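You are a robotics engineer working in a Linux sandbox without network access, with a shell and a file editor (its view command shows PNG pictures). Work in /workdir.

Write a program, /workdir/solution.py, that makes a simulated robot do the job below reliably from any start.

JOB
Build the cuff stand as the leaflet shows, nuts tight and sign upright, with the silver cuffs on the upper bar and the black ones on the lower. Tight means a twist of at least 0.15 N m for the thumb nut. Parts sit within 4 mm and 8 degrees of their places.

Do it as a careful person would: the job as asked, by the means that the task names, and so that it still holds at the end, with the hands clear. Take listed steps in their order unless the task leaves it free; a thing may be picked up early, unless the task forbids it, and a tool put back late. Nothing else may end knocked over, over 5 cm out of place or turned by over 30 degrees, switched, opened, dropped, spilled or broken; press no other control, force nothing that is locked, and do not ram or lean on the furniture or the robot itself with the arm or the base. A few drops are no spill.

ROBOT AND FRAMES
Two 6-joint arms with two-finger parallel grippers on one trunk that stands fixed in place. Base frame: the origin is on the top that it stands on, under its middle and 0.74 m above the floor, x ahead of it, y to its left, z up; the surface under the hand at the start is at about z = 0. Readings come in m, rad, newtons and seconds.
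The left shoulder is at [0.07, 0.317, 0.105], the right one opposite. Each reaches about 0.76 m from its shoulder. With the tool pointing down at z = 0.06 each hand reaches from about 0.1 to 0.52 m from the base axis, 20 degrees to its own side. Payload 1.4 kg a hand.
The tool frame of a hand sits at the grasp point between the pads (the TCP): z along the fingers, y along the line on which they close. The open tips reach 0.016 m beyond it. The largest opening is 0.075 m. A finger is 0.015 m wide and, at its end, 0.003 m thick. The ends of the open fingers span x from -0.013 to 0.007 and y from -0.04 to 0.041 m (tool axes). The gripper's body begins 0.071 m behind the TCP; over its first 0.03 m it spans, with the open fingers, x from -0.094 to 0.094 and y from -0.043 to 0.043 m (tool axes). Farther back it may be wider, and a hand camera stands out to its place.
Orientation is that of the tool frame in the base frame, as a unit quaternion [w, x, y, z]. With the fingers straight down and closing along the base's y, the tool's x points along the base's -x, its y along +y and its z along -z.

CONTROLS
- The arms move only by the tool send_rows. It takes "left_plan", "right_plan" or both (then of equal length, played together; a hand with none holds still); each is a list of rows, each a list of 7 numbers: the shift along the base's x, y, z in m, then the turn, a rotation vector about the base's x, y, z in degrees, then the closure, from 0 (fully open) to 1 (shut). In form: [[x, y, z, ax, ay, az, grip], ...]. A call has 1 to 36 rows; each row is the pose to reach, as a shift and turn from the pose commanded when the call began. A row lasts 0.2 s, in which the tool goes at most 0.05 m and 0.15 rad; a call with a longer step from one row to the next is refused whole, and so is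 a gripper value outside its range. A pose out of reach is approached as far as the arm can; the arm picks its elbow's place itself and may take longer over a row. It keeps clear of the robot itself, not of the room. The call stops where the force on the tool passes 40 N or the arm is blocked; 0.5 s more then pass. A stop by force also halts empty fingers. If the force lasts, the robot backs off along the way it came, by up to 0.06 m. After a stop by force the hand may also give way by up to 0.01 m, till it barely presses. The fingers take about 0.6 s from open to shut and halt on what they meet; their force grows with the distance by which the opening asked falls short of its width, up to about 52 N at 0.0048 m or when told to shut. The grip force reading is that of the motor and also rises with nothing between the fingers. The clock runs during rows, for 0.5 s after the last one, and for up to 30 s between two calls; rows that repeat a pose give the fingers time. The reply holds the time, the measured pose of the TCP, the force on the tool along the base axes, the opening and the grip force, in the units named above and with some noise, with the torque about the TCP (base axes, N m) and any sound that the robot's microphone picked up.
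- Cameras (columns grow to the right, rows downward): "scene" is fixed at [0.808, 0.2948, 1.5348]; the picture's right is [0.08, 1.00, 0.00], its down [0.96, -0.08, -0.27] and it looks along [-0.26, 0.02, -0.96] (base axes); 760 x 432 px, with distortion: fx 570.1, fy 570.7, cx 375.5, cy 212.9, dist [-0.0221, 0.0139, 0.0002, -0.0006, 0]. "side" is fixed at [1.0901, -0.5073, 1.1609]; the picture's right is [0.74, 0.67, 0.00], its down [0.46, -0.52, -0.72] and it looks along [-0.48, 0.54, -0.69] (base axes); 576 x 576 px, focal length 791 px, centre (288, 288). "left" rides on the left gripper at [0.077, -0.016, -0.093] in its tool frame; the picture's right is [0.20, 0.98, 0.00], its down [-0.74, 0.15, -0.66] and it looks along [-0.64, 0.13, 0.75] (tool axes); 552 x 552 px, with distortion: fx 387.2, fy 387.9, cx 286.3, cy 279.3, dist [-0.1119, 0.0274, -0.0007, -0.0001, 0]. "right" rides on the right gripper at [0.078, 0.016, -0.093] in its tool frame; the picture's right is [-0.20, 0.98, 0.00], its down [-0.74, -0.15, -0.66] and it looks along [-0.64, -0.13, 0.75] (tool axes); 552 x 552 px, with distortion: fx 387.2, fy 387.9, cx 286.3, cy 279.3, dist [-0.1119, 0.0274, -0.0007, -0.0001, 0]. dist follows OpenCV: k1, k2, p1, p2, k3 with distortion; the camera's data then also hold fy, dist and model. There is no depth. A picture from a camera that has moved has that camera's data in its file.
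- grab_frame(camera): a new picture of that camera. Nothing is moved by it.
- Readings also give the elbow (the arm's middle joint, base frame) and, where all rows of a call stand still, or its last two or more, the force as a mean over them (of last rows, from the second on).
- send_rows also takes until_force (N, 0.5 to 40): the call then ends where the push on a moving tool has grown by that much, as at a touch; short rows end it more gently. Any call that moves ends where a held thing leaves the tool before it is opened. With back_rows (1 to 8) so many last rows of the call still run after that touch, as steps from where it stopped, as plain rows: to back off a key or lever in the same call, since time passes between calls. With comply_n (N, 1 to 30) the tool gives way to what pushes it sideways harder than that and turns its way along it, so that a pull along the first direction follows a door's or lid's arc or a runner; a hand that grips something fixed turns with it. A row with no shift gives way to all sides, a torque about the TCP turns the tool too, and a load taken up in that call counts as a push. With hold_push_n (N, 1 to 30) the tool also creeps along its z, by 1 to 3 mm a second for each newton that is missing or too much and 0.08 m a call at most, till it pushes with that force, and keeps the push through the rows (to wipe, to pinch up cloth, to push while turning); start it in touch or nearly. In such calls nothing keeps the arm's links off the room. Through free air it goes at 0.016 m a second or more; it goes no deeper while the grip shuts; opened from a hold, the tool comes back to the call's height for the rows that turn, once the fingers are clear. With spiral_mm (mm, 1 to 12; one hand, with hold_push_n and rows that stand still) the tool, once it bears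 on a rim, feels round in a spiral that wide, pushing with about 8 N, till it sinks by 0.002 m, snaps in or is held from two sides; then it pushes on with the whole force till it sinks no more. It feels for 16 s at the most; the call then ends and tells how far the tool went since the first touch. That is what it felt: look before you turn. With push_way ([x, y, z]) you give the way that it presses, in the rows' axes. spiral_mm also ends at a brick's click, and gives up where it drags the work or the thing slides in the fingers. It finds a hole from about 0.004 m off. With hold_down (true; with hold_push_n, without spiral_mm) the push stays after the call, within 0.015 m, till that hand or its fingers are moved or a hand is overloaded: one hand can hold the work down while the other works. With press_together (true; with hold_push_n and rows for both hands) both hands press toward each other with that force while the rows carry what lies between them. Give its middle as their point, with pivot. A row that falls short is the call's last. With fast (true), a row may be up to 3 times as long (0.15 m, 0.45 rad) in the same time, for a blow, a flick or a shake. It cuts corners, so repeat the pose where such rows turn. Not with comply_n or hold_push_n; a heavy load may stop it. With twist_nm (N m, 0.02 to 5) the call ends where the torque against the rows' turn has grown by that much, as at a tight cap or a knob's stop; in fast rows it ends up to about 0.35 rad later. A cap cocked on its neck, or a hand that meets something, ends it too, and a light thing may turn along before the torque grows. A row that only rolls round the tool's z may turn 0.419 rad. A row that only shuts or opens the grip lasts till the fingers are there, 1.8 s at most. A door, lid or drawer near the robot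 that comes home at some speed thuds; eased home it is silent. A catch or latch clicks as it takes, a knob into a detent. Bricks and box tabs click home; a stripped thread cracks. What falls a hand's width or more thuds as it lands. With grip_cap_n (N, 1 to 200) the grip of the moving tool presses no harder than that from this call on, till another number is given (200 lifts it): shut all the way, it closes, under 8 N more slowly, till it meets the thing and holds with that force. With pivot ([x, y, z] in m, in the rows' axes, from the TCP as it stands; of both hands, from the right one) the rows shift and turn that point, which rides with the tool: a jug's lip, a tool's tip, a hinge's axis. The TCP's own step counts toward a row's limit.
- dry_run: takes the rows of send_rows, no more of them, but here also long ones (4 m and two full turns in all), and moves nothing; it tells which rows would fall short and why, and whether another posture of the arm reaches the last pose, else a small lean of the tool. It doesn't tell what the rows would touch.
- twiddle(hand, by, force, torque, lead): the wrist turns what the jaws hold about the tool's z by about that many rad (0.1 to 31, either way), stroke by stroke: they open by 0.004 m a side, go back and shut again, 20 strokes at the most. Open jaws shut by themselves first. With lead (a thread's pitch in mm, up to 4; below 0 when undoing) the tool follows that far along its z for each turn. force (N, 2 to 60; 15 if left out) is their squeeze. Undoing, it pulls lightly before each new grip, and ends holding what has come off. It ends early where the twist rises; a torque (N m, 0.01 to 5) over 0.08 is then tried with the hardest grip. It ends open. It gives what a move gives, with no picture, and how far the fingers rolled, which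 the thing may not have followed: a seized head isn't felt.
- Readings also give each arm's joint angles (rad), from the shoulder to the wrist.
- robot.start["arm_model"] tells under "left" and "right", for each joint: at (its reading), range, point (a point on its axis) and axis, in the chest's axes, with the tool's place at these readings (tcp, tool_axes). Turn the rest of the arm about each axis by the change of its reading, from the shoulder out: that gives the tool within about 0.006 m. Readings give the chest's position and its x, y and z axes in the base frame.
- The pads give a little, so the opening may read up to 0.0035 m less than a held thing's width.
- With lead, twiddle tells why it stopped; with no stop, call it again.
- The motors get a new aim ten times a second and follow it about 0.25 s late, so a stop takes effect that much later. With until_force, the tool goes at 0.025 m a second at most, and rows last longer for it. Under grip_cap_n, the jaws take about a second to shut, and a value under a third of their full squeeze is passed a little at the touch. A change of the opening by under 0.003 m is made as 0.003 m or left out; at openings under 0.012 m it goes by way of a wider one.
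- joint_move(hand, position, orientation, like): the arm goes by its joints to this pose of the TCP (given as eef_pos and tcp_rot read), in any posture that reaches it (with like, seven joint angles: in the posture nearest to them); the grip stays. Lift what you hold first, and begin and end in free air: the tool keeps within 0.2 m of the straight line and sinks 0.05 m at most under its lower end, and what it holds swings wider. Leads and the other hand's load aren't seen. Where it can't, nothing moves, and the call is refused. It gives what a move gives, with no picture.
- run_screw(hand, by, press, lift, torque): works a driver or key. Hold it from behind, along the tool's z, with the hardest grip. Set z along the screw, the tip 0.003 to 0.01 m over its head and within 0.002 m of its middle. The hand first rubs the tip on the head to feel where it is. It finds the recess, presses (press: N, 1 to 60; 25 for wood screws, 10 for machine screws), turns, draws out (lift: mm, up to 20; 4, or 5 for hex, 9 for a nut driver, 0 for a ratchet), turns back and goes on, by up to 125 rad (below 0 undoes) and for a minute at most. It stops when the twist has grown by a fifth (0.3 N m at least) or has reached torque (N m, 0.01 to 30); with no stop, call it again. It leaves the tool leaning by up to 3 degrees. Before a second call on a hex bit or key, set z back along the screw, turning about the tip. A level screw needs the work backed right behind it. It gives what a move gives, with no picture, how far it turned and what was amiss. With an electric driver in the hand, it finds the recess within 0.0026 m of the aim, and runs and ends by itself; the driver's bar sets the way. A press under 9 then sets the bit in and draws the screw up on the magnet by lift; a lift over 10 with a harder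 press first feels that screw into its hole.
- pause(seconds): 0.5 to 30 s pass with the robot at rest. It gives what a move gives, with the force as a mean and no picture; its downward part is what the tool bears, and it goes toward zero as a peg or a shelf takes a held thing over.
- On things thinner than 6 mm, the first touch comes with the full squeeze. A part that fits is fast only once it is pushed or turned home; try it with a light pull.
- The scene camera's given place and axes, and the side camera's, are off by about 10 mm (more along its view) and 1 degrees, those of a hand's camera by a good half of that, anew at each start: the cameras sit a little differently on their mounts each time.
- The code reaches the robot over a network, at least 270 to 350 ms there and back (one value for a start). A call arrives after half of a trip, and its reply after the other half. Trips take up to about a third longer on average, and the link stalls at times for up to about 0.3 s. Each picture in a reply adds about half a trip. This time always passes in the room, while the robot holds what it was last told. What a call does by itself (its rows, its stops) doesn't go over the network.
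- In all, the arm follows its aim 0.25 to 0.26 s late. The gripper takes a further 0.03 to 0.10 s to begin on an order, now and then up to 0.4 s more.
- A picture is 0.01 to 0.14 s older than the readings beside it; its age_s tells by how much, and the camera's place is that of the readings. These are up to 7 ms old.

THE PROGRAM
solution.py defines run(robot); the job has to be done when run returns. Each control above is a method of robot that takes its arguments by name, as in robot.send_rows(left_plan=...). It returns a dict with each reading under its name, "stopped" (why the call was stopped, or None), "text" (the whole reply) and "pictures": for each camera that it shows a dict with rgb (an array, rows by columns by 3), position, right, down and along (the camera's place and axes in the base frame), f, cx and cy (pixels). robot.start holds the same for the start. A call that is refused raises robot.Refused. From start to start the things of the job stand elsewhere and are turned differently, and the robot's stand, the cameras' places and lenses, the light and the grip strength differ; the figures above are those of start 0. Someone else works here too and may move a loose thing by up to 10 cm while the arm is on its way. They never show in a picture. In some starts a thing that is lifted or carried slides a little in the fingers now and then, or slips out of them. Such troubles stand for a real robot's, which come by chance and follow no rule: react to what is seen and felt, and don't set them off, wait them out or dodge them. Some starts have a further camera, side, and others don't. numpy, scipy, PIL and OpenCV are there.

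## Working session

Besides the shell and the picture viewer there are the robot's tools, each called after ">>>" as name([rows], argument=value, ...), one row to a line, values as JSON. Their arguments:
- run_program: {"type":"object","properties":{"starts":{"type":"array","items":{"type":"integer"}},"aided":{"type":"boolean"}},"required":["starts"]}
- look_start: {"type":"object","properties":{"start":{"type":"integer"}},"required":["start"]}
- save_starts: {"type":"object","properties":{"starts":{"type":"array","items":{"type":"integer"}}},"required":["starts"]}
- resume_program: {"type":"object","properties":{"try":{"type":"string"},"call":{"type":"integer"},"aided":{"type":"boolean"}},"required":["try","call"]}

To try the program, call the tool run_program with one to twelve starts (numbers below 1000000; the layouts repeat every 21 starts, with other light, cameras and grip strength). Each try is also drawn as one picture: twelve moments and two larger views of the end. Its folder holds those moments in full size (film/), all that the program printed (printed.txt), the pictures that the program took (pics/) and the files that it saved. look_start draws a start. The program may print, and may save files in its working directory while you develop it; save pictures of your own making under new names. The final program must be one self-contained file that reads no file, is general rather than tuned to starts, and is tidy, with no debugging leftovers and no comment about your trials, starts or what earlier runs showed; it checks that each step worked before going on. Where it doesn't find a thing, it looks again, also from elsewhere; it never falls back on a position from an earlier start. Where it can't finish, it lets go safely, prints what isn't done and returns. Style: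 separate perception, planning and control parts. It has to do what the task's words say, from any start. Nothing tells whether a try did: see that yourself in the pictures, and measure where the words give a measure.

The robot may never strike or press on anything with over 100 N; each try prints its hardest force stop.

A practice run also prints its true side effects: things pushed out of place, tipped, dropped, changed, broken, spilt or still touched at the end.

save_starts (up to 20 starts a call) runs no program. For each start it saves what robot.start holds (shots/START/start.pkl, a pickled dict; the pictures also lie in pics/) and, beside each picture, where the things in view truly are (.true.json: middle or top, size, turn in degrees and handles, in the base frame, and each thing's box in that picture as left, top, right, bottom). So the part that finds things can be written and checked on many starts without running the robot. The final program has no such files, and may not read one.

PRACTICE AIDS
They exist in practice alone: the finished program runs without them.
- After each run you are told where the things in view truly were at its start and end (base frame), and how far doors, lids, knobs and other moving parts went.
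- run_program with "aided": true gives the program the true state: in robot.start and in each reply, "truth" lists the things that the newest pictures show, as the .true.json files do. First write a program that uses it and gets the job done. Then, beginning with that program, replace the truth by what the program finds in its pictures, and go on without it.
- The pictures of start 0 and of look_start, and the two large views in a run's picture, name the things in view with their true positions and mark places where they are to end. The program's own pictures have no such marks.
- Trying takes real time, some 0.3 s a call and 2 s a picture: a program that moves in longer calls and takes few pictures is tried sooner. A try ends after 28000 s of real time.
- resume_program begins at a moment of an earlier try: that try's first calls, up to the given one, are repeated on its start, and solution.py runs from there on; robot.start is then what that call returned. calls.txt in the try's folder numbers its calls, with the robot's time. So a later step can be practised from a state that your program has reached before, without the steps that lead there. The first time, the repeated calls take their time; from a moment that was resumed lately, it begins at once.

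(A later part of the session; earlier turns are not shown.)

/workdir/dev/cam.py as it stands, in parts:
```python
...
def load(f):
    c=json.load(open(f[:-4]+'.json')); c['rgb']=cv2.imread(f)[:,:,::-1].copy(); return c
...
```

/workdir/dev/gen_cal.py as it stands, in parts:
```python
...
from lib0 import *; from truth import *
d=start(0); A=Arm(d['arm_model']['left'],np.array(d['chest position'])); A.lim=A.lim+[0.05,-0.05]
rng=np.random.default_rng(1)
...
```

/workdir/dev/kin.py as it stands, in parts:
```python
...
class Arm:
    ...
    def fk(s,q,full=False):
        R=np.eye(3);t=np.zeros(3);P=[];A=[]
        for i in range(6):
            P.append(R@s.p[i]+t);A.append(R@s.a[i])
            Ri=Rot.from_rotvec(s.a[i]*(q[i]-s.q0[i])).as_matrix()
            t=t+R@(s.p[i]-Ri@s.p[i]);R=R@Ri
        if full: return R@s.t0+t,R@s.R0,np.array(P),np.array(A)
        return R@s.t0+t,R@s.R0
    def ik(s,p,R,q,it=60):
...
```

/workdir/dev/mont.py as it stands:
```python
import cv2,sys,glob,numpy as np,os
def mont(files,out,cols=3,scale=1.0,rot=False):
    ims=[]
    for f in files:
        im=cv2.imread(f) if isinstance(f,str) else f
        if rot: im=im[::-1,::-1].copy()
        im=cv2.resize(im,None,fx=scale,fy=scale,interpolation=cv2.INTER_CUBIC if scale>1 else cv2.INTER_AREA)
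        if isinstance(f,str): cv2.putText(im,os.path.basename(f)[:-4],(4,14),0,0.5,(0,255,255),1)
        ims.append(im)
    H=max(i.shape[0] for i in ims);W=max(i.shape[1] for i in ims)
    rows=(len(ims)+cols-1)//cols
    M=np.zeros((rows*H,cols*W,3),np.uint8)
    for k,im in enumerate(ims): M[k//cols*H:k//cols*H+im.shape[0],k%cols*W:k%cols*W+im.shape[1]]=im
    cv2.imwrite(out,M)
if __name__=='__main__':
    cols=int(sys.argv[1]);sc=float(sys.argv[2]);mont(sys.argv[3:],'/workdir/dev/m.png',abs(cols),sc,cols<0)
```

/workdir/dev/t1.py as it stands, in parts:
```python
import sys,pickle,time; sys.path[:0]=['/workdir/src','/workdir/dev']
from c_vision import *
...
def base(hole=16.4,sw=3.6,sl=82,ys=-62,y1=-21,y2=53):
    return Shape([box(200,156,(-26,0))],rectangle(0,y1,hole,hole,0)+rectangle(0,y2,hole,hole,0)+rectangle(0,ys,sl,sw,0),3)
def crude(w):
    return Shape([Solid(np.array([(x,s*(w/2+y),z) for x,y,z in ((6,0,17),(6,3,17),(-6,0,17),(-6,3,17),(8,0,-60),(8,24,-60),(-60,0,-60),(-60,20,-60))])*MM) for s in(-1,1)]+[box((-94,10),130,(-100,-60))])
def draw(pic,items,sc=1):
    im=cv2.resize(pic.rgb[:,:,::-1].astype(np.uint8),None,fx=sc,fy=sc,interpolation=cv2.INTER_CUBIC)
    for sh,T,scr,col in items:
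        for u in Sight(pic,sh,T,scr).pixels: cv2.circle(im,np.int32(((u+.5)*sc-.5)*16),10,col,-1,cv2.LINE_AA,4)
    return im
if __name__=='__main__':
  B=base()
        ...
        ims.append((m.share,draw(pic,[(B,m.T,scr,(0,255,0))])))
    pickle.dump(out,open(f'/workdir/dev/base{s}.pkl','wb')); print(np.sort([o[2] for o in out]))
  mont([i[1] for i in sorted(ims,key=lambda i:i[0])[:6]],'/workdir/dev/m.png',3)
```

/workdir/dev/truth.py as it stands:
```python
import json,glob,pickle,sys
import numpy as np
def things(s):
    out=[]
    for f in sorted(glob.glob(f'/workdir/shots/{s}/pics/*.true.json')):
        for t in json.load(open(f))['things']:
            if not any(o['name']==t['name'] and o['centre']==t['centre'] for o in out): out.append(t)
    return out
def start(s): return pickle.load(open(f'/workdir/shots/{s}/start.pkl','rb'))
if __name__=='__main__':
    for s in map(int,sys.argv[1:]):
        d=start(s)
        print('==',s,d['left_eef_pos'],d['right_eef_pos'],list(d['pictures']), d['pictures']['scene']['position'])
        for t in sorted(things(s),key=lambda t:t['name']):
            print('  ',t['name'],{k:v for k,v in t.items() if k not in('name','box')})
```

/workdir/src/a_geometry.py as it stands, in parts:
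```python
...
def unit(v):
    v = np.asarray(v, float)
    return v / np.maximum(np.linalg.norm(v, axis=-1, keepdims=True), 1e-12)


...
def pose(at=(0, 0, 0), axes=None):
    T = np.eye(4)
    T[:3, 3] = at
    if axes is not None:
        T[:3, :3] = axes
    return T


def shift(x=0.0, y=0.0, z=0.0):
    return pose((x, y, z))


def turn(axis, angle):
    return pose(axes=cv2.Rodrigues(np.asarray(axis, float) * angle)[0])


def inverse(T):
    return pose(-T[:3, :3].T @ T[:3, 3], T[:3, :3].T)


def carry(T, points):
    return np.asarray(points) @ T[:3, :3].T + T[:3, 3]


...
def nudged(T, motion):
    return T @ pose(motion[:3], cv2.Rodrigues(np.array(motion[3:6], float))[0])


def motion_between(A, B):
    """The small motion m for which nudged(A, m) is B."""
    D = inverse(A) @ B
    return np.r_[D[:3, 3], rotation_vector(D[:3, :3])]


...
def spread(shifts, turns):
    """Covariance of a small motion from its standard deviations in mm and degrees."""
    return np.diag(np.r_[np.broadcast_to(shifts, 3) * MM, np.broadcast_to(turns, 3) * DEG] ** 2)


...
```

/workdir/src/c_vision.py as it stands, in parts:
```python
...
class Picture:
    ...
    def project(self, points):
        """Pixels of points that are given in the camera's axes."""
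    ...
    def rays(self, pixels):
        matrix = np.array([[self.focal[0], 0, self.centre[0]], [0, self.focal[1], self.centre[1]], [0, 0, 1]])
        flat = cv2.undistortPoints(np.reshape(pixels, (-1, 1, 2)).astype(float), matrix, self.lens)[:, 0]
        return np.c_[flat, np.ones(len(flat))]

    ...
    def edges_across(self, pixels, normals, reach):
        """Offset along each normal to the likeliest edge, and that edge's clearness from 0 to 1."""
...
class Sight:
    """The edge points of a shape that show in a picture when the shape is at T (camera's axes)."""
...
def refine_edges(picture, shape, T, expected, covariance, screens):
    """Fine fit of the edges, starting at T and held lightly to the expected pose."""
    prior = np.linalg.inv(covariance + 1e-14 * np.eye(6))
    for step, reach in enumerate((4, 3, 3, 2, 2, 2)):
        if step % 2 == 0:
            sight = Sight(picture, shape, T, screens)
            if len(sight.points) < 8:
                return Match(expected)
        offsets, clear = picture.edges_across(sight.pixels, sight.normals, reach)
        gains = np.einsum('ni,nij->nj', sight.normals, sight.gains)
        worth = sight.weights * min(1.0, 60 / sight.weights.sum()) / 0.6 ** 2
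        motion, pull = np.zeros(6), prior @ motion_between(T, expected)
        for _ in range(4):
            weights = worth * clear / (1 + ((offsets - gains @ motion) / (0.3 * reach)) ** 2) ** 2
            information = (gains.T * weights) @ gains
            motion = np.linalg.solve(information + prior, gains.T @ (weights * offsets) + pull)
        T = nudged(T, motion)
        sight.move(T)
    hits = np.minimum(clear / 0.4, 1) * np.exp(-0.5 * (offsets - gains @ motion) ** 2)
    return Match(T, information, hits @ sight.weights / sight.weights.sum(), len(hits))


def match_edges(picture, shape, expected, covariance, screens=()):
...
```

```bash
cd /workdir; cat > dev/t2.py <<'E'
import sys,pickle,time; sys.path[:0]=['/workdir/src','/workdir/dev']
from t1 import *
B=base(14.95,4.2,82,-63.2,-22.2,51.95)
for s in (3,12,19):
    log=pickle.load(open(f'/workdir/runs/007_start{s}/cal.pkl','rb')); o=pickle.load(open(f'/workdir/dev/base{s}.pkl','rb'))
    out=[]
    for e,(T,*_) in list(zip(log,o)):
        pic=Picture(e['pic']); scr=[(crude(e['w']*1000),inverse(pic.given_pose)@pose(e['p'],e['R']),0.006)]
        for _ in range(2): m=refine_edges(pic,B,T,T,spread(10,5),scr); T=m.T
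        out.append((m.T,m.information,m.share,pic.given_pose,e['q'],pose(e['p'],e['R']),pose(e['cp'],e['cR'])))
    pickle.dump(out,open(f'/workdir/dev/base{s}.pkl','wb'))
E
python3 dev/t2.py; cat > dev/t3.py <<'E'
import sys,pickle,time; sys.path[:0]=['/workdir/src','/workdir/dev']
from t1 import *
from kin import Arm; from truth import start
from scipy.optimize import least_squares
K=np.repeat([1000,57.3],3)
def grav(A,q):
    t,R,P,Ax=A.fk(q,True)
    coms=[(1,(P[1]+P[2])/2,1.4),(2,(P[2]+P[3])/2,1.0),(3,(P[3]+P[4])/2,0.45),(4,P[5],0.4),(5,t+R@[-0.04,0,-0.09],0.55)]
    return np.array([sum(Ax[j]@np.cross(c-P[j],[0,0,-9.81*m]) for l,c,m in coms if l>=j) for j in range(6)])
for s,T in ((3,[0.295,0.35]),(12,[0.295,0.333]),(19,[0.295,0.35])):
    o=pickle.load(open(f'/workdir/dev/base{s}.pkl','rb'))[5:]
    d=start(s); A=Arm(d['arm_model']['left'],np.array(d['chest position']))
    W=shift(*T,0.035)@turn(Z,np.pi/2)
    qs=[e[4] for e in o]; G=[grav(A,q) for q in qs]; dq=np.sign(np.diff([qs[0]]+qs,axis=0))
    Ms=[inverse(pose(*A.fk(q)))@e[3] for q,e in zip(qs,o)]
    M=nudged(Ms[0],np.mean([motion_between(Ms[0],m) for m in Ms],0))
    print(s,'mount',M[:3,3]*1000,'scatter',np.std([motion_between(M,m)*K for m in Ms],0)); 
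    if s==3: print(M[:3,:3].T.round(5).tolist())
    # refined joints from the camera pose
    qs=[A.ik((e[3]@inverse(M))[:3,3],(e[3]@inverse(M))[:3,:3],q)[0] for q,e in zip(qs,o)]
    def make(x,k,use):
        q=qs[k]+x[0:6]*DEG
        if 'g' in use: q=q+x[12:18]*DEG*G[k]
        if 'b' in use: q=q+x[18:24]*DEG*np.tanh(G[k]/0.05)
        if 'd' in use: q=q+x[24:30]*DEG*dq[k]
        if 's' in use: q=q+x[30:36]*DEG*(qs[k]-[0,0,2,1.3,1.57,0])
        return nudged(pose(*A.fk(q))@M,x[6:12]/K)
    for use in ('','g','gb','gd','gs','gbds'):
        def res(x,full=False):
            Wx=nudged(W,np.r_[x[36:38],0,0,0,x[38]]/K)
            r=[motion_between(e[0],inverse(make(x,k,use))@Wx) for k,e in enumerate(o)]
            if full: return np.array(r)*K
            return np.r_[np.concatenate([Ls[k]@v for k,v in enumerate(r)]),x[:36]/3,x[36:]/0.4]
        Ls=[np.linalg.cholesky(np.linalg.inv(np.linalg.inv(e[1])+spread(0.3,0.1))).T for e in o]
        r=least_squares(res,np.zeros(39)); x=r.x
        print(' ',use,'cost',round(r.cost),'rms',res(x,True).std(0)); 
        if use in('g','gbds'): print('     off',x[:6],'mount',x[6:12],'\n     g',x[12:18],'b',x[18:24],'\n     d',x[24:30],'s',x[30:36],x[36:])
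E
python3 dev/t3.py
```

```text
3 mount [ 77.648 -16.362 -93.301] scatter [0.448 0.623 0.446 0.059 0.073 0.078]
[[0.20369, 0.97904, -2e-05], [-0.73851, 0.15363, -0.65651], [-0.64274, 0.13374, 0.75432]]
   cost 362 rms [0.61  0.805 0.231 0.215 0.133 0.122]
  g cost 193 rms [0.612 0.439 0.171 0.15  0.126 0.124]
     off [-0.109  0.274 -0.014  0.5   -0.527  0.385] mount [-0.559 -0.163 -3.393 -0.09  -0.111  1.458] 
     g [-0.    -0.053 -0.017  0.621 -0.402 -1.877] b [-0.  0. -0.  0. -0. -0.] 
     d [-0. -0. -0. -0. -0.  0.] s [-0.  0. -0.  0. -0. -0.] [-0.456  1.902  0.213]
  gb cost 142 rms [0.517 0.331 0.191 0.135 0.113 0.123]
  gd cost 130 rms [0.449 0.379 0.179 0.156 0.124 0.094]
  gs cost 167 rms [0.585 0.377 0.179 0.135 0.106 0.126]
  gbds cost 79 rms [0.367 0.256 0.166 0.113 0.098 0.087]
     off [-0.136  0.747 -0.487  0.355 -0.516  0.337] mount [-0.511 -0.005 -3.663 -0.033 -0.092  1.41 ] 
     g [-0.    -0.269  0.169  0.206 -0.552 -0.025] b [ 0.     0.747 -0.487  0.112  0.133 -0.545] 
     d [-0.084  0.007 -0.005 -0.04  -0.052 -0.024] s [-0.123  1.698  0.357  0.747  0.4    0.03 ] [-0.273  1.013  0.236]
12 mount [ 77.709 -16.148 -93.511] scatter [0.653 0.453 0.414 0.054 0.059 0.073]
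   cost 483 rms [0.76  0.876 1.641 0.624 0.25  0.189]
  g cost 351 rms [0.741 0.766 1.714 0.577 0.315 0.188]
     off [-1.348 -1.652  1.602 -2.72  -2.41  -2.206] mount [ 0.675 -0.099  2.563  0.263 -0.447  0.291] 
     g [ 0.     0.168 -0.014  0.767  0.06   0.461] b [ 0. -0.  0. -0. -0. -0.] 
     d [ 0.  0. -0. -0. -0. -0.] s [ 0.  0. -0.  0.  0.  0.] [ 0.334 -3.841  0.813]
  gb cost 289 rms [0.657 0.671 1.639 0.567 0.295 0.189]
  gd cost 317 rms [0.672 0.761 1.725 0.57  0.316 0.166]
  gs cost 275 rms [0.673 0.55  1.669 0.56  0.317 0.191]
  gbds cost 208 rms [0.545 0.49  1.642 0.54  0.3   0.171]
     off [-1.451 -1.607  1.813 -3.686 -2.497 -2.283] mount [ 0.634  2.761 -0.097  0.284 -0.5    0.374] 
     g [ 0.     0.399 -0.183  0.764 -1.616  0.009] b [-0.    -1.609  1.813  0.109  0.124  0.132] 
     d [-0.073 -0.015 -0.016 -0.04  -0.032 -0.008] s [ 0.057 -1.909 -0.477  0.848 -0.155  0.005] [ 0.116 -2.201  0.76 ]
19 mount [ 77.6   -16.16  -93.568] scatter [0.27  0.3   0.327 0.058 0.062 0.063]
   cost 766 rms [0.465 0.626 0.687 0.14  0.09  0.114]
  g cost 506 rms [0.555 0.642 0.532 0.317 0.23  0.112]
     off [-2.124 -3.125  2.997 -5.143 -1.398  3.734] mount [-1.771  3.064  4.679 -0.333  0.784 -0.349] 
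     g [ 0.     0.289 -0.023  0.796  0.828  3.14 ] b [-0.  0.  0. -0. -0. -0.] 
     d [ 0. -0. -0. -0.  0.  0.] s [-0. -0. -0. -0. -0.  0.] [ 1.1   -7.283  1.82 ]
  gb cost 474 rms [0.566 0.595 0.532 0.305 0.213 0.116]
  gd cost 486 rms [0.517 0.65  0.54  0.32  0.237 0.104]
  gs cost 351 rms [0.537 0.435 0.584 0.366 0.222 0.119]
  gbds cost 325 rms [0.501 0.439 0.567 0.353 0.215 0.128]
     off [-2.24  -3.294  3.206 -6.388 -1.538  3.645] mount [-1.836  6.744  1.092 -0.313  0.703 -0.195] 
     g [ 0.     0.875 -0.394  1.198  0.614  0.037] b [-0.    -3.294  3.206  0.046  0.078  0.806] 
     d [-0.034 -0.027 -0.012 -0.022 -0.031 -0.001] s [ 0.181 -4.547 -0.744  0.883  0.594  0.001] [ 0.533 -4.514  1.722]
```

```bash
cd /workdir; cat > dev/t4.py <<'E'
import sys,pickle,time; sys.path[:0]=['/workdir/src','/workdir/dev']
from t1 import *
from kin import Arm; from truth import start
from scipy.optimize import least_squares
K=np.repeat([1000,57.3],3)
def grav(A,q):
    t,R,P,Ax=A.fk(q,True)
    coms=[(1,(P[1]+P[2])/2,1.4),(2,(P[2]+P[3])/2,1.0),(3,(P[3]+P[4])/2,0.45),(4,P[5],0.4),(5,t+R@[-0.04,0,-0.09],0.55)]
    return np.array([sum(Ax[j]@np.cross(c-P[j],[0,0,-9.81*m]) for l,c,m in coms if l>=j) for j in range(6)])
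def fk(A,q,dl):
    R=np.eye(3);t=np.zeros(3)
    for i in range(6):
        Ri=cv2.Rodrigues(A.a[i]*(q[i]-A.q0[i]))[0]
        D=dl[i]; Rd=cv2.Rodrigues(D[3:]*DEG)[0]
        t=t+R@(D[:3]*MM+A.p[i]-Rd@A.p[i]);R=R@Rd
        t=t+R@(A.p[i]-Ri@A.p[i]);R=R@Ri
    return pose(R@A.t0+t,R@A.R0)
if __name__=='__main__':
 for s,T in ((3,[0.295,0.35]),(12,[0.295,0.333]),(19,[0.295,0.35])):
    o=pickle.load(open(f'/workdir/dev/base{s}.pkl','rb'))[5:]
    d=start(1); A=Arm(d['arm_model']['left'],np.array(d['chest position']))
    W=shift(*T,0.035)@turn(Z,np.pi/2)
    qs=[e[4] for e in o]; G=[grav(A,q) for q in qs]; dq=np.sign(np.diff([qs[0]]+qs,axis=0))
    M=pose([.0776,-.0162,-.0935],Rotation.from_matrix(np.array([[0.20369, 0.97904, -2e-05], [-0.73851, 0.15363, -0.65651], [-0.64274, 0.13374, 0.75432]]).T).as_matrix())
    qs=[A.ik((e[3]@inverse(M))[:3,3],(e[3]@inverse(M))[:3,:3],q)[0] for q,e in zip(qs,o)]
    Ls=[np.linalg.cholesky(np.linalg.inv(np.linalg.inv(e[1])+spread(0.3,0.1))).T for e in o]
    print(s)
    for use in ('gb','gbW','gbWd','gbdL','gbdc'):
        def make(x,k):
            q=qs[k]+x[0:6]*DEG
            if 'g' in use: q=q+x[12:18]*DEG*G[k]
            if 'b' in use: q=q+x[18:24]*DEG*np.tanh(G[k]/0.05)*[0,0,0,1,1,1]
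            if 'd' in use: q=q+x[24:30]*DEG*dq[k]
            dl=x[36:72].reshape(6,6)*(np.ones((6,1)) if 'L' in use else np.eye(6)[:,:1]*('W' in use))
            T=nudged(fk(A,q,dl)@M,x[6:12]/K)
            return T
        def res(x,full=False):
            r=[motion_between(pose(e[0][:3,3]*(1+x[30:33]*0.01*('c' in use)),e[0][:3,:3]),inverse(make(x,k))@W) for k,e in enumerate(o)]
            if full: return np.array(r)*K
            return np.r_[np.concatenate([Ls[k]@v for k,v in enumerate(r)]),x/4]
        r=least_squares(res,np.zeros(72),max_nfev=6); x=r.x
        print(' ',use,'cost',round(r.cost),'rms',res(x,True).std(0)); 
        print('     off',x[:6],'mount',x[6:12],'\n     g',x[12:18],'b',x[21:24],'d',x[24:30]) 
        if 'W' in use: print('     W',x[36:42])
        if 'L' in use: print(x[36:].reshape(6,6))
        if 'c' in use: print(x[30:33])
E
python3 dev/t4.py
```

```text
3
  gb cost 173 rms [0.588 0.4   0.257 0.168 0.134 0.123]
     off [-0.141  0.922  0.08   0.627 -0.539  0.25 ] mount [-0.536 -0.975 -2.546 -0.036 -0.16   1.556] 
     g [-0.    -0.142 -0.146  0.145 -1.424 -0.011] b [ 0.131  0.144 -0.396] d [0. 0. 0. 0. 0. 0.]
  gbW cost 83 rms [0.433 0.247 0.169 0.097 0.057 0.118]
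     off [-0.081  0.034  0.592  0.542 -0.471  0.253] mount [-0.56   0.726 -4.499 -0.235 -0.204  1.572] 
     g [ 0.     0.056 -0.007  0.322  0.542  0.008] b [0.139 0.091 0.056] d [-0. -0.  0.  0.  0. -0.]
     W [ 5.781  0.847 -1.798 -0.034 -0.96   0.079]
  gbWd cost 49 rms [0.309 0.209 0.144 0.085 0.056 0.084]
     off [-0.055  0.212  0.042  0.766 -0.47   0.273] mount [-0.552  0.318 -4.101 -0.21  -0.184  1.545] 
     g [0.    0.04  0.031 0.331 0.585 0.005] b [0.115 0.07  0.024] d [-0.085 -0.008 -0.004 -0.031 -0.046 -0.011]
     W [ 5.082  0.956 -2.277 -0.017 -0.927  0.053]
  gbdL cost 43 rms [0.286 0.205 0.123 0.09  0.059 0.08 ]
     off [-0.022 -0.06   0.01   0.557 -0.238  0.124] mount [-0.493 -0.539 -3.094 -0.174 -0.195  1.566] 
     g [-0.     0.039  0.036  0.355 -0.105  0.005] b [0.117 0.081 0.038] d [-0.083 -0.007 -0.005 -0.03  -0.042 -0.011]
[[ 4.477  0.759 -0.761 -0.094 -0.642  0.023]
 [-0.209 -0.25  -0.811 -0.264 -0.054  0.109]
 [ 0.425 -0.25   0.95   0.012  0.013 -0.089]
 [ 0.382 -0.249  0.172  0.32   0.556  0.005]
 [ 0.505 -0.248 -2.263 -0.237 -0.352  0.087]
 [ 0.481 -0.232  1.982 -0.089  0.039  0.119]]
  gbdc cost 114 rms [0.412 0.344 0.25  0.16  0.13  0.092]
     off [-0.122  0.921 -0.456  0.753 -0.517  0.262] mount [-0.476 -2.04  -2.727 -0.022 -0.16   1.545] 
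     g [ 0.    -0.132 -0.063  0.25  -1.101 -0.007] b [ 0.106  0.106 -0.361] d [-0.103  0.025  0.007 -0.038 -0.05  -0.022]
[ 1.001 -1.078  0.224]
12
  gb cost 420 rms [0.713 0.735 1.655 0.576 0.395 0.196]
     off [-1.356 -2.874  4.643 -3.468 -2.406 -2.694] mount [ 0.714  2.934  0.057  0.298 -0.648  0.535] 
     g [ 0.     0.259 -0.328  0.613 -0.758  0.004] b [0.165 0.17  0.149] d [0. 0. 0. 0. 0. 0.]
  gbW cost 158 rms [0.655 0.476 1.677 0.593 0.257 0.189]
     off [-0.42   0.023  0.082 -1.858 -2.356 -2.318] mount [ 0.674 -2.724  4.599  0.195 -0.553  0.482] 
     g [0.    0.056 0.003 0.052 0.128 0.016] b [0.146 0.101 0.106] d [ 0. -0.  0. -0. -0. -0.]
     W [-6.367  1.5   -2.045 -0.155 -0.822  0.413]
  gbWd cost 128 rms [0.6   0.466 1.692 0.595 0.253 0.166]
     off [-0.4    0.192 -0.355 -1.702 -2.356 -2.307] mount [ 0.682 -3.186  5.065  0.209 -0.541  0.467] 
     g [-0.     0.044  0.036  0.068  0.267  0.009] b [0.13  0.076 0.082] d [-0.079 -0.011 -0.009 -0.026 -0.033 -0.01 ]
     W [-6.977  1.542 -2.152 -0.137 -0.818  0.404]
  gbdL cost 112 rms [0.528 0.419 1.619 0.604 0.246 0.173]
     off [-0.238  0.07  -0.513 -0.626 -0.895 -1.288] mount [ 0.296 -0.396  2.261  0.258 -0.386  0.291] 
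     g [-0.     0.     0.101 -0.146 -0.454  0.01 ] b [0.118 0.093 0.121] d [-0.083 -0.023 -0.018 -0.03  -0.024 -0.006]
[[-6.59   1.92  -2.013 -0.238 -0.56   0.243]
 [-3.046 -0.398 -1.942 -0.214  0.07   0.385]
 [-0.601 -0.385 -1.581  0.187 -0.514 -0.158]
 [ 1.588 -0.402  0.166  0.043 -0.624  0.018]
 [ 0.284 -0.396  0.247 -0.899 -0.086 -0.017]
 [ 0.286 -0.506 -1.958 -0.591 -0.034 -1.29 ]]
  gbdc cost 382 rms [0.698 0.759 1.622 0.574 0.386 0.176]
     off [-1.341 -2.927  5.012 -3.569 -2.407 -2.693] mount [ 0.69   2.493  1.12   0.305 -0.639  0.531] 
     g [-0.     0.261 -0.383  0.588 -0.774  0.012] b [0.169 0.149 0.189] d [-0.06  -0.08  -0.028  0.015 -0.013 -0.01 ]
[-0.449 -1.028 -0.615]
19
  gb cost 1051 rms [0.857 0.95  1.076 0.592 0.498 0.144]
     off [-2.078 -5.69   7.607 -6.425 -1.402  2.716] mount [-1.713  8.339  0.245 -0.281  0.314  0.206] 
     g [ 0.     0.51  -0.4    1.203  0.464  0.026] b [0.104 0.156 0.728] d [0. 0. 0. 0. 0. 0.]
  gbW cost 100 rms [0.406 0.261 0.219 0.088 0.048 0.111]
     off [-0.286 -0.367 -0.513 -3.733 -1.388  3.616] mount [-1.72  -2.411  9.202 -0.377  0.713 -0.18 ] 
     g [0.    0.067 0.142 0.076 0.869 0.025] b [0.079 0.07  0.32 ] d [-0.  0. -0.  0.  0.  0.]
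     W [-14.69    4.562  -1.571  -0.123  -0.762   0.282]
  gbWd cost 88 rms [0.359 0.255 0.204 0.081 0.055 0.096]
     off [-0.25  -0.233 -0.898 -3.631 -1.396  3.635] mount [-1.709 -2.726  9.555 -0.351  0.743 -0.213] 
     g [-0.     0.057  0.178  0.063  0.911  0.019] b [0.07  0.051 0.3  ] d [-0.051 -0.009 -0.006 -0.011 -0.044 -0.012]
     W [-15.264   4.742  -1.631  -0.094  -0.747   0.256]
  gbdL cost 70 rms [0.304 0.238 0.186 0.08  0.051 0.095]
     off [-0.135 -0.218 -0.692 -1.459 -0.389  1.985] mount [-1.065  0.406  6.135 -0.332  0.577 -0.015] 
     g [-0.     0.051  0.262  0.037  0.559  0.012] b [0.067 0.07  0.256] d [-0.049 -0.011 -0.007 -0.011 -0.03  -0.006]
[[-15.616   5.092  -0.819  -0.076  -0.618   0.138]
 [ -1.109  -0.212  -0.519  -0.301  -0.214   0.21 ]
 [ -0.014  -0.211  -0.274   0.036  -0.691  -0.104]
 [  0.479  -0.214  -0.118  -0.134  -1.456   0.116]
 [  0.964  -0.217  -0.474  -0.391  -0.517  -0.137]
 [  0.96   -0.286  -4.36   -0.324   0.018   1.987]]
  gbdc cost 926 rms [0.765 0.845 1.033 0.6   0.456 0.151]
     off [-2.075 -5.807  8.27  -6.516 -1.414  2.738] mount [-1.619  5.871  0.905 -0.268  0.3    0.226] 
     g [ 0.     0.515 -0.512  1.121  0.351  0.023] b [0.136 0.128 0.698] d [ 0.016 -0.149 -0.044  0.063  0.04  -0.001]
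[-2.489 -3.675 -0.309]
```

```bash
cd /workdir; cat > dev/t5.py <<'E'
import sys,pickle,time; sys.path[:0]=['/workdir/src','/workdir/dev']
from t1 import *
from truth import start
from scipy.optimize import least_squares
K=np.repeat([1000,57.3],3)
M=pose([.0776,-.0162,-.0935],Rotation.from_matrix(np.array([[0.20369, 0.97904, -2e-05], [-0.73851, 0.15363, -0.65651], [-0.64274, 0.13374, 0.75432]]).T).as_matrix())
log=pickle.load(open(f'/workdir/runs/007_start3/cal.pkl','rb')); pic=Picture(log[0]['pic'])
M3=nudged(M,np.array([-0.55,0.3,-4.1,-0.21,-0.18,1.545])/K)
obs={'tipO':[(-1,75,265,38),(1,75,603,92),(-1,38.1,348,50),(1,38.1,530,79),(-1,0,435,65),(1,0,447,65)],
'tipI':[(-1,75,274,40),(1,75,593,92),(-1,38.1,357,52),(1,38.1,521,79)],
'back':[(-1,75,274,72),(1,75,579,120),(1,38.1,510,108)],
'k1':[(-1,75,213,108),(1,75,655,175),(-1,38.1,311,118),(1,38.1,570,165),(-1,0,412,135),(1,0,476,150)],
'k2':[(1,75,792,322),(-1,38.1,140,298),(1,38.1,704,335),(-1,0,287,318),(1,0,598,338)]}
for k,o in obs.items():
    f=lambda p:np.concatenate([pic.project(carry(inverse(M3),np.array([p[0],s*(w/2+p[1]),p[2]])*MM))-[u/1.5,v/1.5+190] for s,w,u,v in o])
    r=least_squares(f,[0,0,0]); print(k,r.x,np.abs(r.fun).max())
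for s,u,v in ((-1,237,275),(-1,208,455),(1,568,210),(1,557,405)):
    d=M3[:3,:3]@pic.rays([u/1.5,v/1.5+190])[0]; o=M3[:3,3]; print((o+d*(s*0.0375-o[1])/d[1])*1000)
E
python3 dev/t5.py
```

```text
tipO [8.87  1.269 9.536] 1.7947734338696648
tipI [ 7.97  -0.594 10.463] 2.1111396033629433
back [-1.132 -0.654 10.87 ] 1.9852596582922786
k1 [  8.546   6.02  -15.596] 4.783271101766559
k2 [  3.614  24.39  -50.547] 14.237491012828286
[-26.493 -37.5   -25.817]
[-42.899 -37.5   -56.714]
[-19.785  37.5    -2.626]
[-46.966  37.5   -39.798]
```

```bash
cd /workdir; cat > dev/t6.py <<'E'
import sys,pickle,time; sys.path[:0]=['/workdir/src','/workdir/dev']
from t1 import *
from truth import start
K=np.repeat([1000,57.3],3)
M=pose([.0776,-.0162,-.0935],Rotation.from_matrix(np.array([[0.20369, 0.97904, -2e-05], [-0.73851, 0.15363, -0.65651], [-0.64274, 0.13374, 0.75432]]).T).as_matrix())
# vertices: k2,k1,tipO,tipI,back,b2,b3
V0=np.array([[6,22,-42],[8,5.5,-12],[8,2.2,13],[8,0,13],[-2,0,13],[-18,0,-5],[-44,0,-38]],float)
segs=[(0,1),(1,2),(2,3),(3,4),(4,5),(5,6)]; NS=[24,18,2,5,14,20]
Wt=[];Ta=[]
for (a,b),n in zip(segs,NS):
    for t in np.linspace(0.12,0.88,n) if n>2 else (0.4,0.6):
        w=np.zeros(7);w[a]=1-t;w[b]=t;Wt.append(w); w=np.zeros(7);w[a]=-1;w[b]=1;Ta.append(w)
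Wt=np.array(Wt);Ta=np.array(Ta)
class Wire:
    def __init__(s,V,w):
        s.points=np.vstack([(Wt@V[i]+[0,w/2,0])*[1,sg,1] for i,sg in enumerate((-1,1))])*MM
        s.tangents=unit(np.vstack([Ta@V[i]*[1,sg,1] for i,sg in enumerate((-1,1))]))
        s.ok=np.tile((Wt[:,3:].sum(1)<0.01)|(w>50),2)
        if 30<w<=50: s.ok[len(Wt):]=True
    def seen_from(s,eye): return np.flatnonzero(s.ok)
groups=[]
for s in (3,12,19):
    log=pickle.load(open(f'/workdir/runs/007_start{s}/cal.pkl','rb'))
    groups.append([(Picture(e['pic']),e['w']*1000) for e in log[:5]]+[(Picture(e['pic']),e['w']*1000) for e in log[10:50:20]])
for s in range(40):
    if s not in (3,12,19): d=start(s); groups.append([(Picture(d['pictures']['left']),d['left_width']*1000)])
V=np.array([V0,V0]); T0=inverse(M)
Ad=np.array([motion_between(T0,inverse(nudged(M,e*1e-6)))*1e6 for e in np.eye(6)]).T
cov=Ad@spread([2.5,2.5,5],0.7)@Ad.T
Ts=[]
for g in groups:
    m=match_edges(g[0][0],Wire(V,g[0][1]),T0,cov); g[0][0].edge_maps={}; Ts.append(m.T)
P=np.linalg.inv(cov)
for it in range(14):
    reach=[8,8,6,6,4,4,3,3,3,2,2,2,2,2][it]
    n=42; H=np.zeros((n,n)); b=np.zeros(n); back=[]; rs=[]
    D=np.hstack([np.eye(21),-np.eye(21)]); H+=D.T@D/0.15**2; b-=D.T@D@V.ravel()/0.15**2
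    H+=np.eye(n)/8**2; b+=(np.array([V0,V0])-V).ravel()/8**2
    for i in (0,1):
        for v in (3,4): k=i*21+v*3+1; H[k,k]+=1/0.5**2; b[k]-=V[i,v,1]/0.5**2
    for gi,g in enumerate(groups):
        A=P.copy(); a=P@motion_between(Ts[gi],T0); B=np.zeros((6,n))
        for pic,w in g:
            W=Wire(V,w); s=Sight(pic,W,Ts[gi],()); idx=np.array([np.argmin(((W.points-p)**2).sum(1)) for p in s.points])
            off,cl=pic.edges_across(s.pixels,s.normals,reach)
            G=np.einsum('ni,nij->nj',s.normals,s.gains)
            Dp=np.zeros((len(idx),2,7,3))
            for r,k in enumerate(idx):
                i=k//len(Wt); Dp[r,i]=Wt[k%len(Wt)][:,None]*(G[r,:3]*[1,2*i-1,1]*MM)
            Dp=Dp.reshape(len(idx),-1); wt=cl/(1+(off/(0.5*reach))**2)**2
            A+=(G.T*wt)@G; a+=G.T@(wt*off); B+=(G.T*wt)@Dp; H+=(Dp.T*wt)@Dp; b+=Dp.T@(wt*off); rs.append(np.median(np.abs(off)))
        Ai=np.linalg.inv(A); H-=B.T@Ai@B; b-=B.T@Ai@a; back.append((Ai,a,B))
    d=np.linalg.solve(H,b); V=V+d.reshape(V.shape)
    Ts=[nudged(T,Ai@(a-B@d)) for T,(Ai,a,B) in zip(Ts,back)]
    if it==5:
        Ts=[match_edges(g[0][0],Wire(V,g[0][1]),T0,cov).T for g in groups]
        for g in groups: g[0][0].edge_maps={}
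print(np.round(rs,2)); print(np.hstack(V))
E=np.array([motion_between(M,inverse(T))*K for T in Ts]); print(E[:3],E.mean(0),E.std(0))
E2=np.array([(inverse(T)[:3,3]-M[:3,3])*1000 for T in Ts]); print(E2.std(0))
mont([draw(groups[gi][k][0],[(Wire(V,groups[gi][k][1]),Ts[gi],(),(0,255,0))],2)[380:900] for gi,k in ((0,0),(0,2),(0,4),(2,0))],'/workdir/dev/m.png',2,0.8)
E
python3 dev/t6.py
```

```text
[0.07 0.09 0.14 0.22 3.08 0.06 0.06 0.08 0.08 0.1  0.19 3.47 0.08 0.06 0.1  0.33 0.27 0.2  3.41 0.08 0.08 0.04 0.05 0.05 0.08 0.07 0.07 0.06 0.05 0.11 0.06
 0.07 0.08 0.06 0.08 0.08 0.08 0.09 0.07 0.04 0.06 0.07 0.06 0.09 0.07 0.05 0.08 0.04 0.08 0.06 0.06 0.09 0.09 0.07 0.08 0.08 0.05 0.05]
[[  7.52   19.748 -42.94    7.557  19.796 -42.92 ]
 [  7.095   7.576 -12.862   7.211   7.567 -12.8  ]
 [  6.971   2.746  15.038   7.016   2.815  14.993]
 [  6.473  -0.05   14.224   6.424  -0.073  14.202]
 [ -4.036  -0.019  14.264  -4.032  -0.021  14.285]
 [-16.527  -0.038   0.152 -16.545  -0.088   0.166]
 [-47.834   2.096 -34.426 -47.841   2.061 -34.422]]
[[-2.148 -0.024 -4.915 -0.145  0.372  0.805]
 [ 1.098 -4.236  4.986  0.238 -0.525  0.376]
 [-0.383 -2.804  8.935 -0.269  0.434  0.035]] [ 0.044  0.02  -0.223 -0.018  0.003  0.101] [2.672 3.824 5.347 0.305 0.278 0.355]
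[4.311 2.648 4.976]
```

View /workdir/dev/m.png

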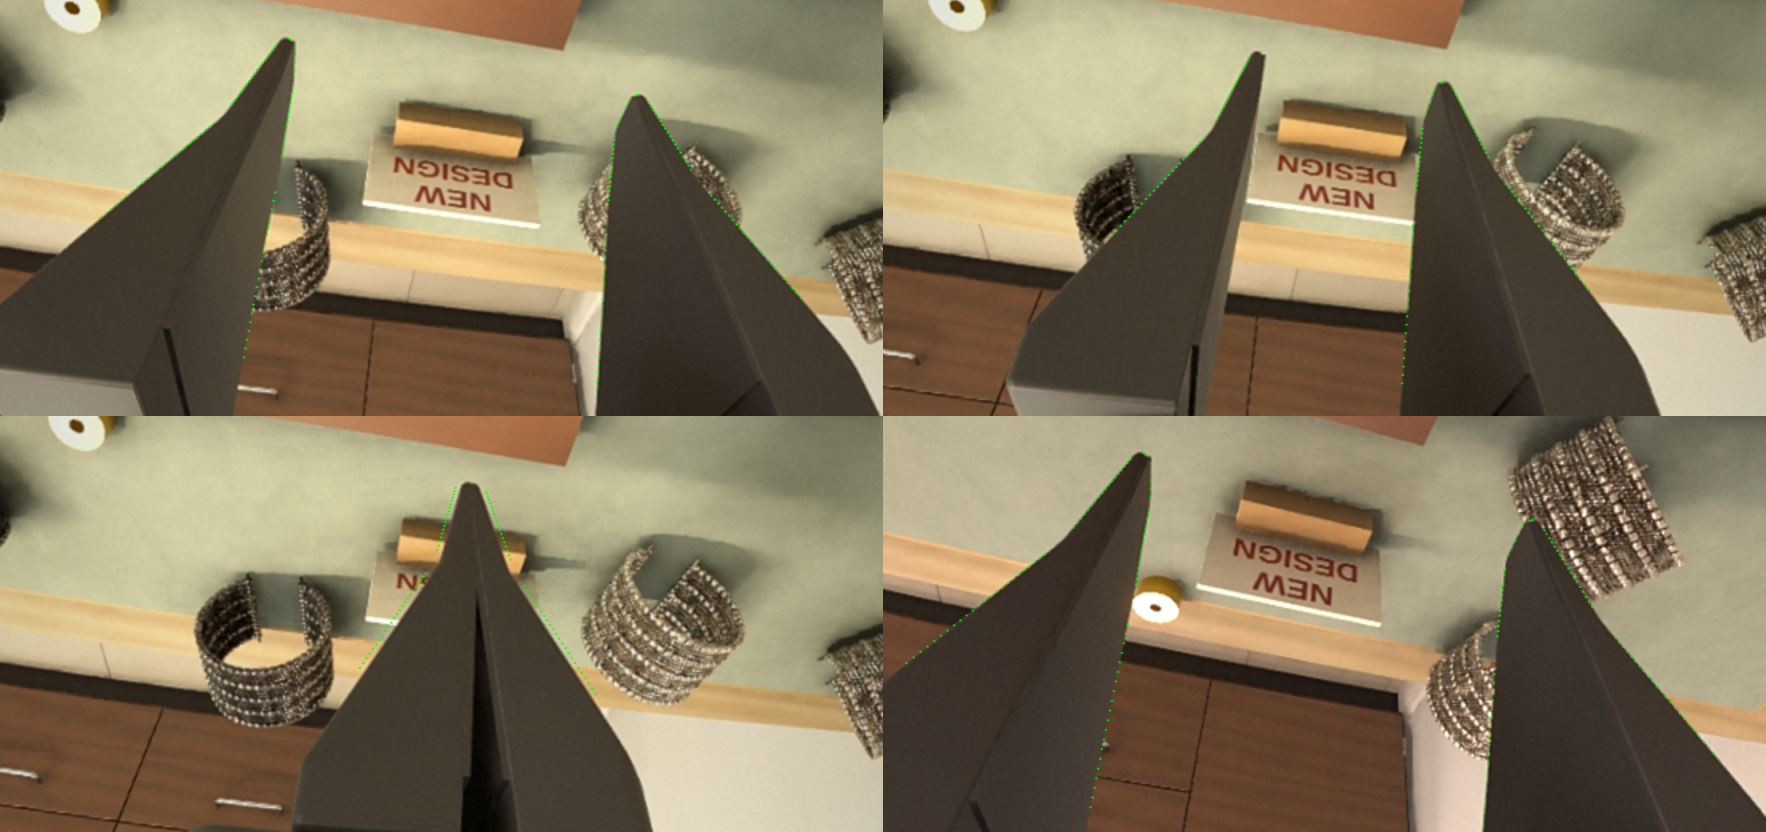

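```bash
cd /workdir
python3 - <<'E'
import cv2,numpy as np,sys
sys.path.insert(0,'dev'); from mont import mont
f=lambda n,y0,y1,x0,x1,s:cv2.resize(cv2.imread(f'runs/006_start0/pics/{n}_left.png')[y0:y1,x0:x1],None,fx=s,fy=s,interpolation=cv2.INTER_CUBIC)
mont([f('015',50,190,120,480,4),cv2.imread('runs/006_start0/pics/024_left.png')[:400],np.hstack([f('045',100,240,230,370,4),f('049',70,210,220,360,4)])],'dev/m.png',1)
E
```

```text
(no output)
```

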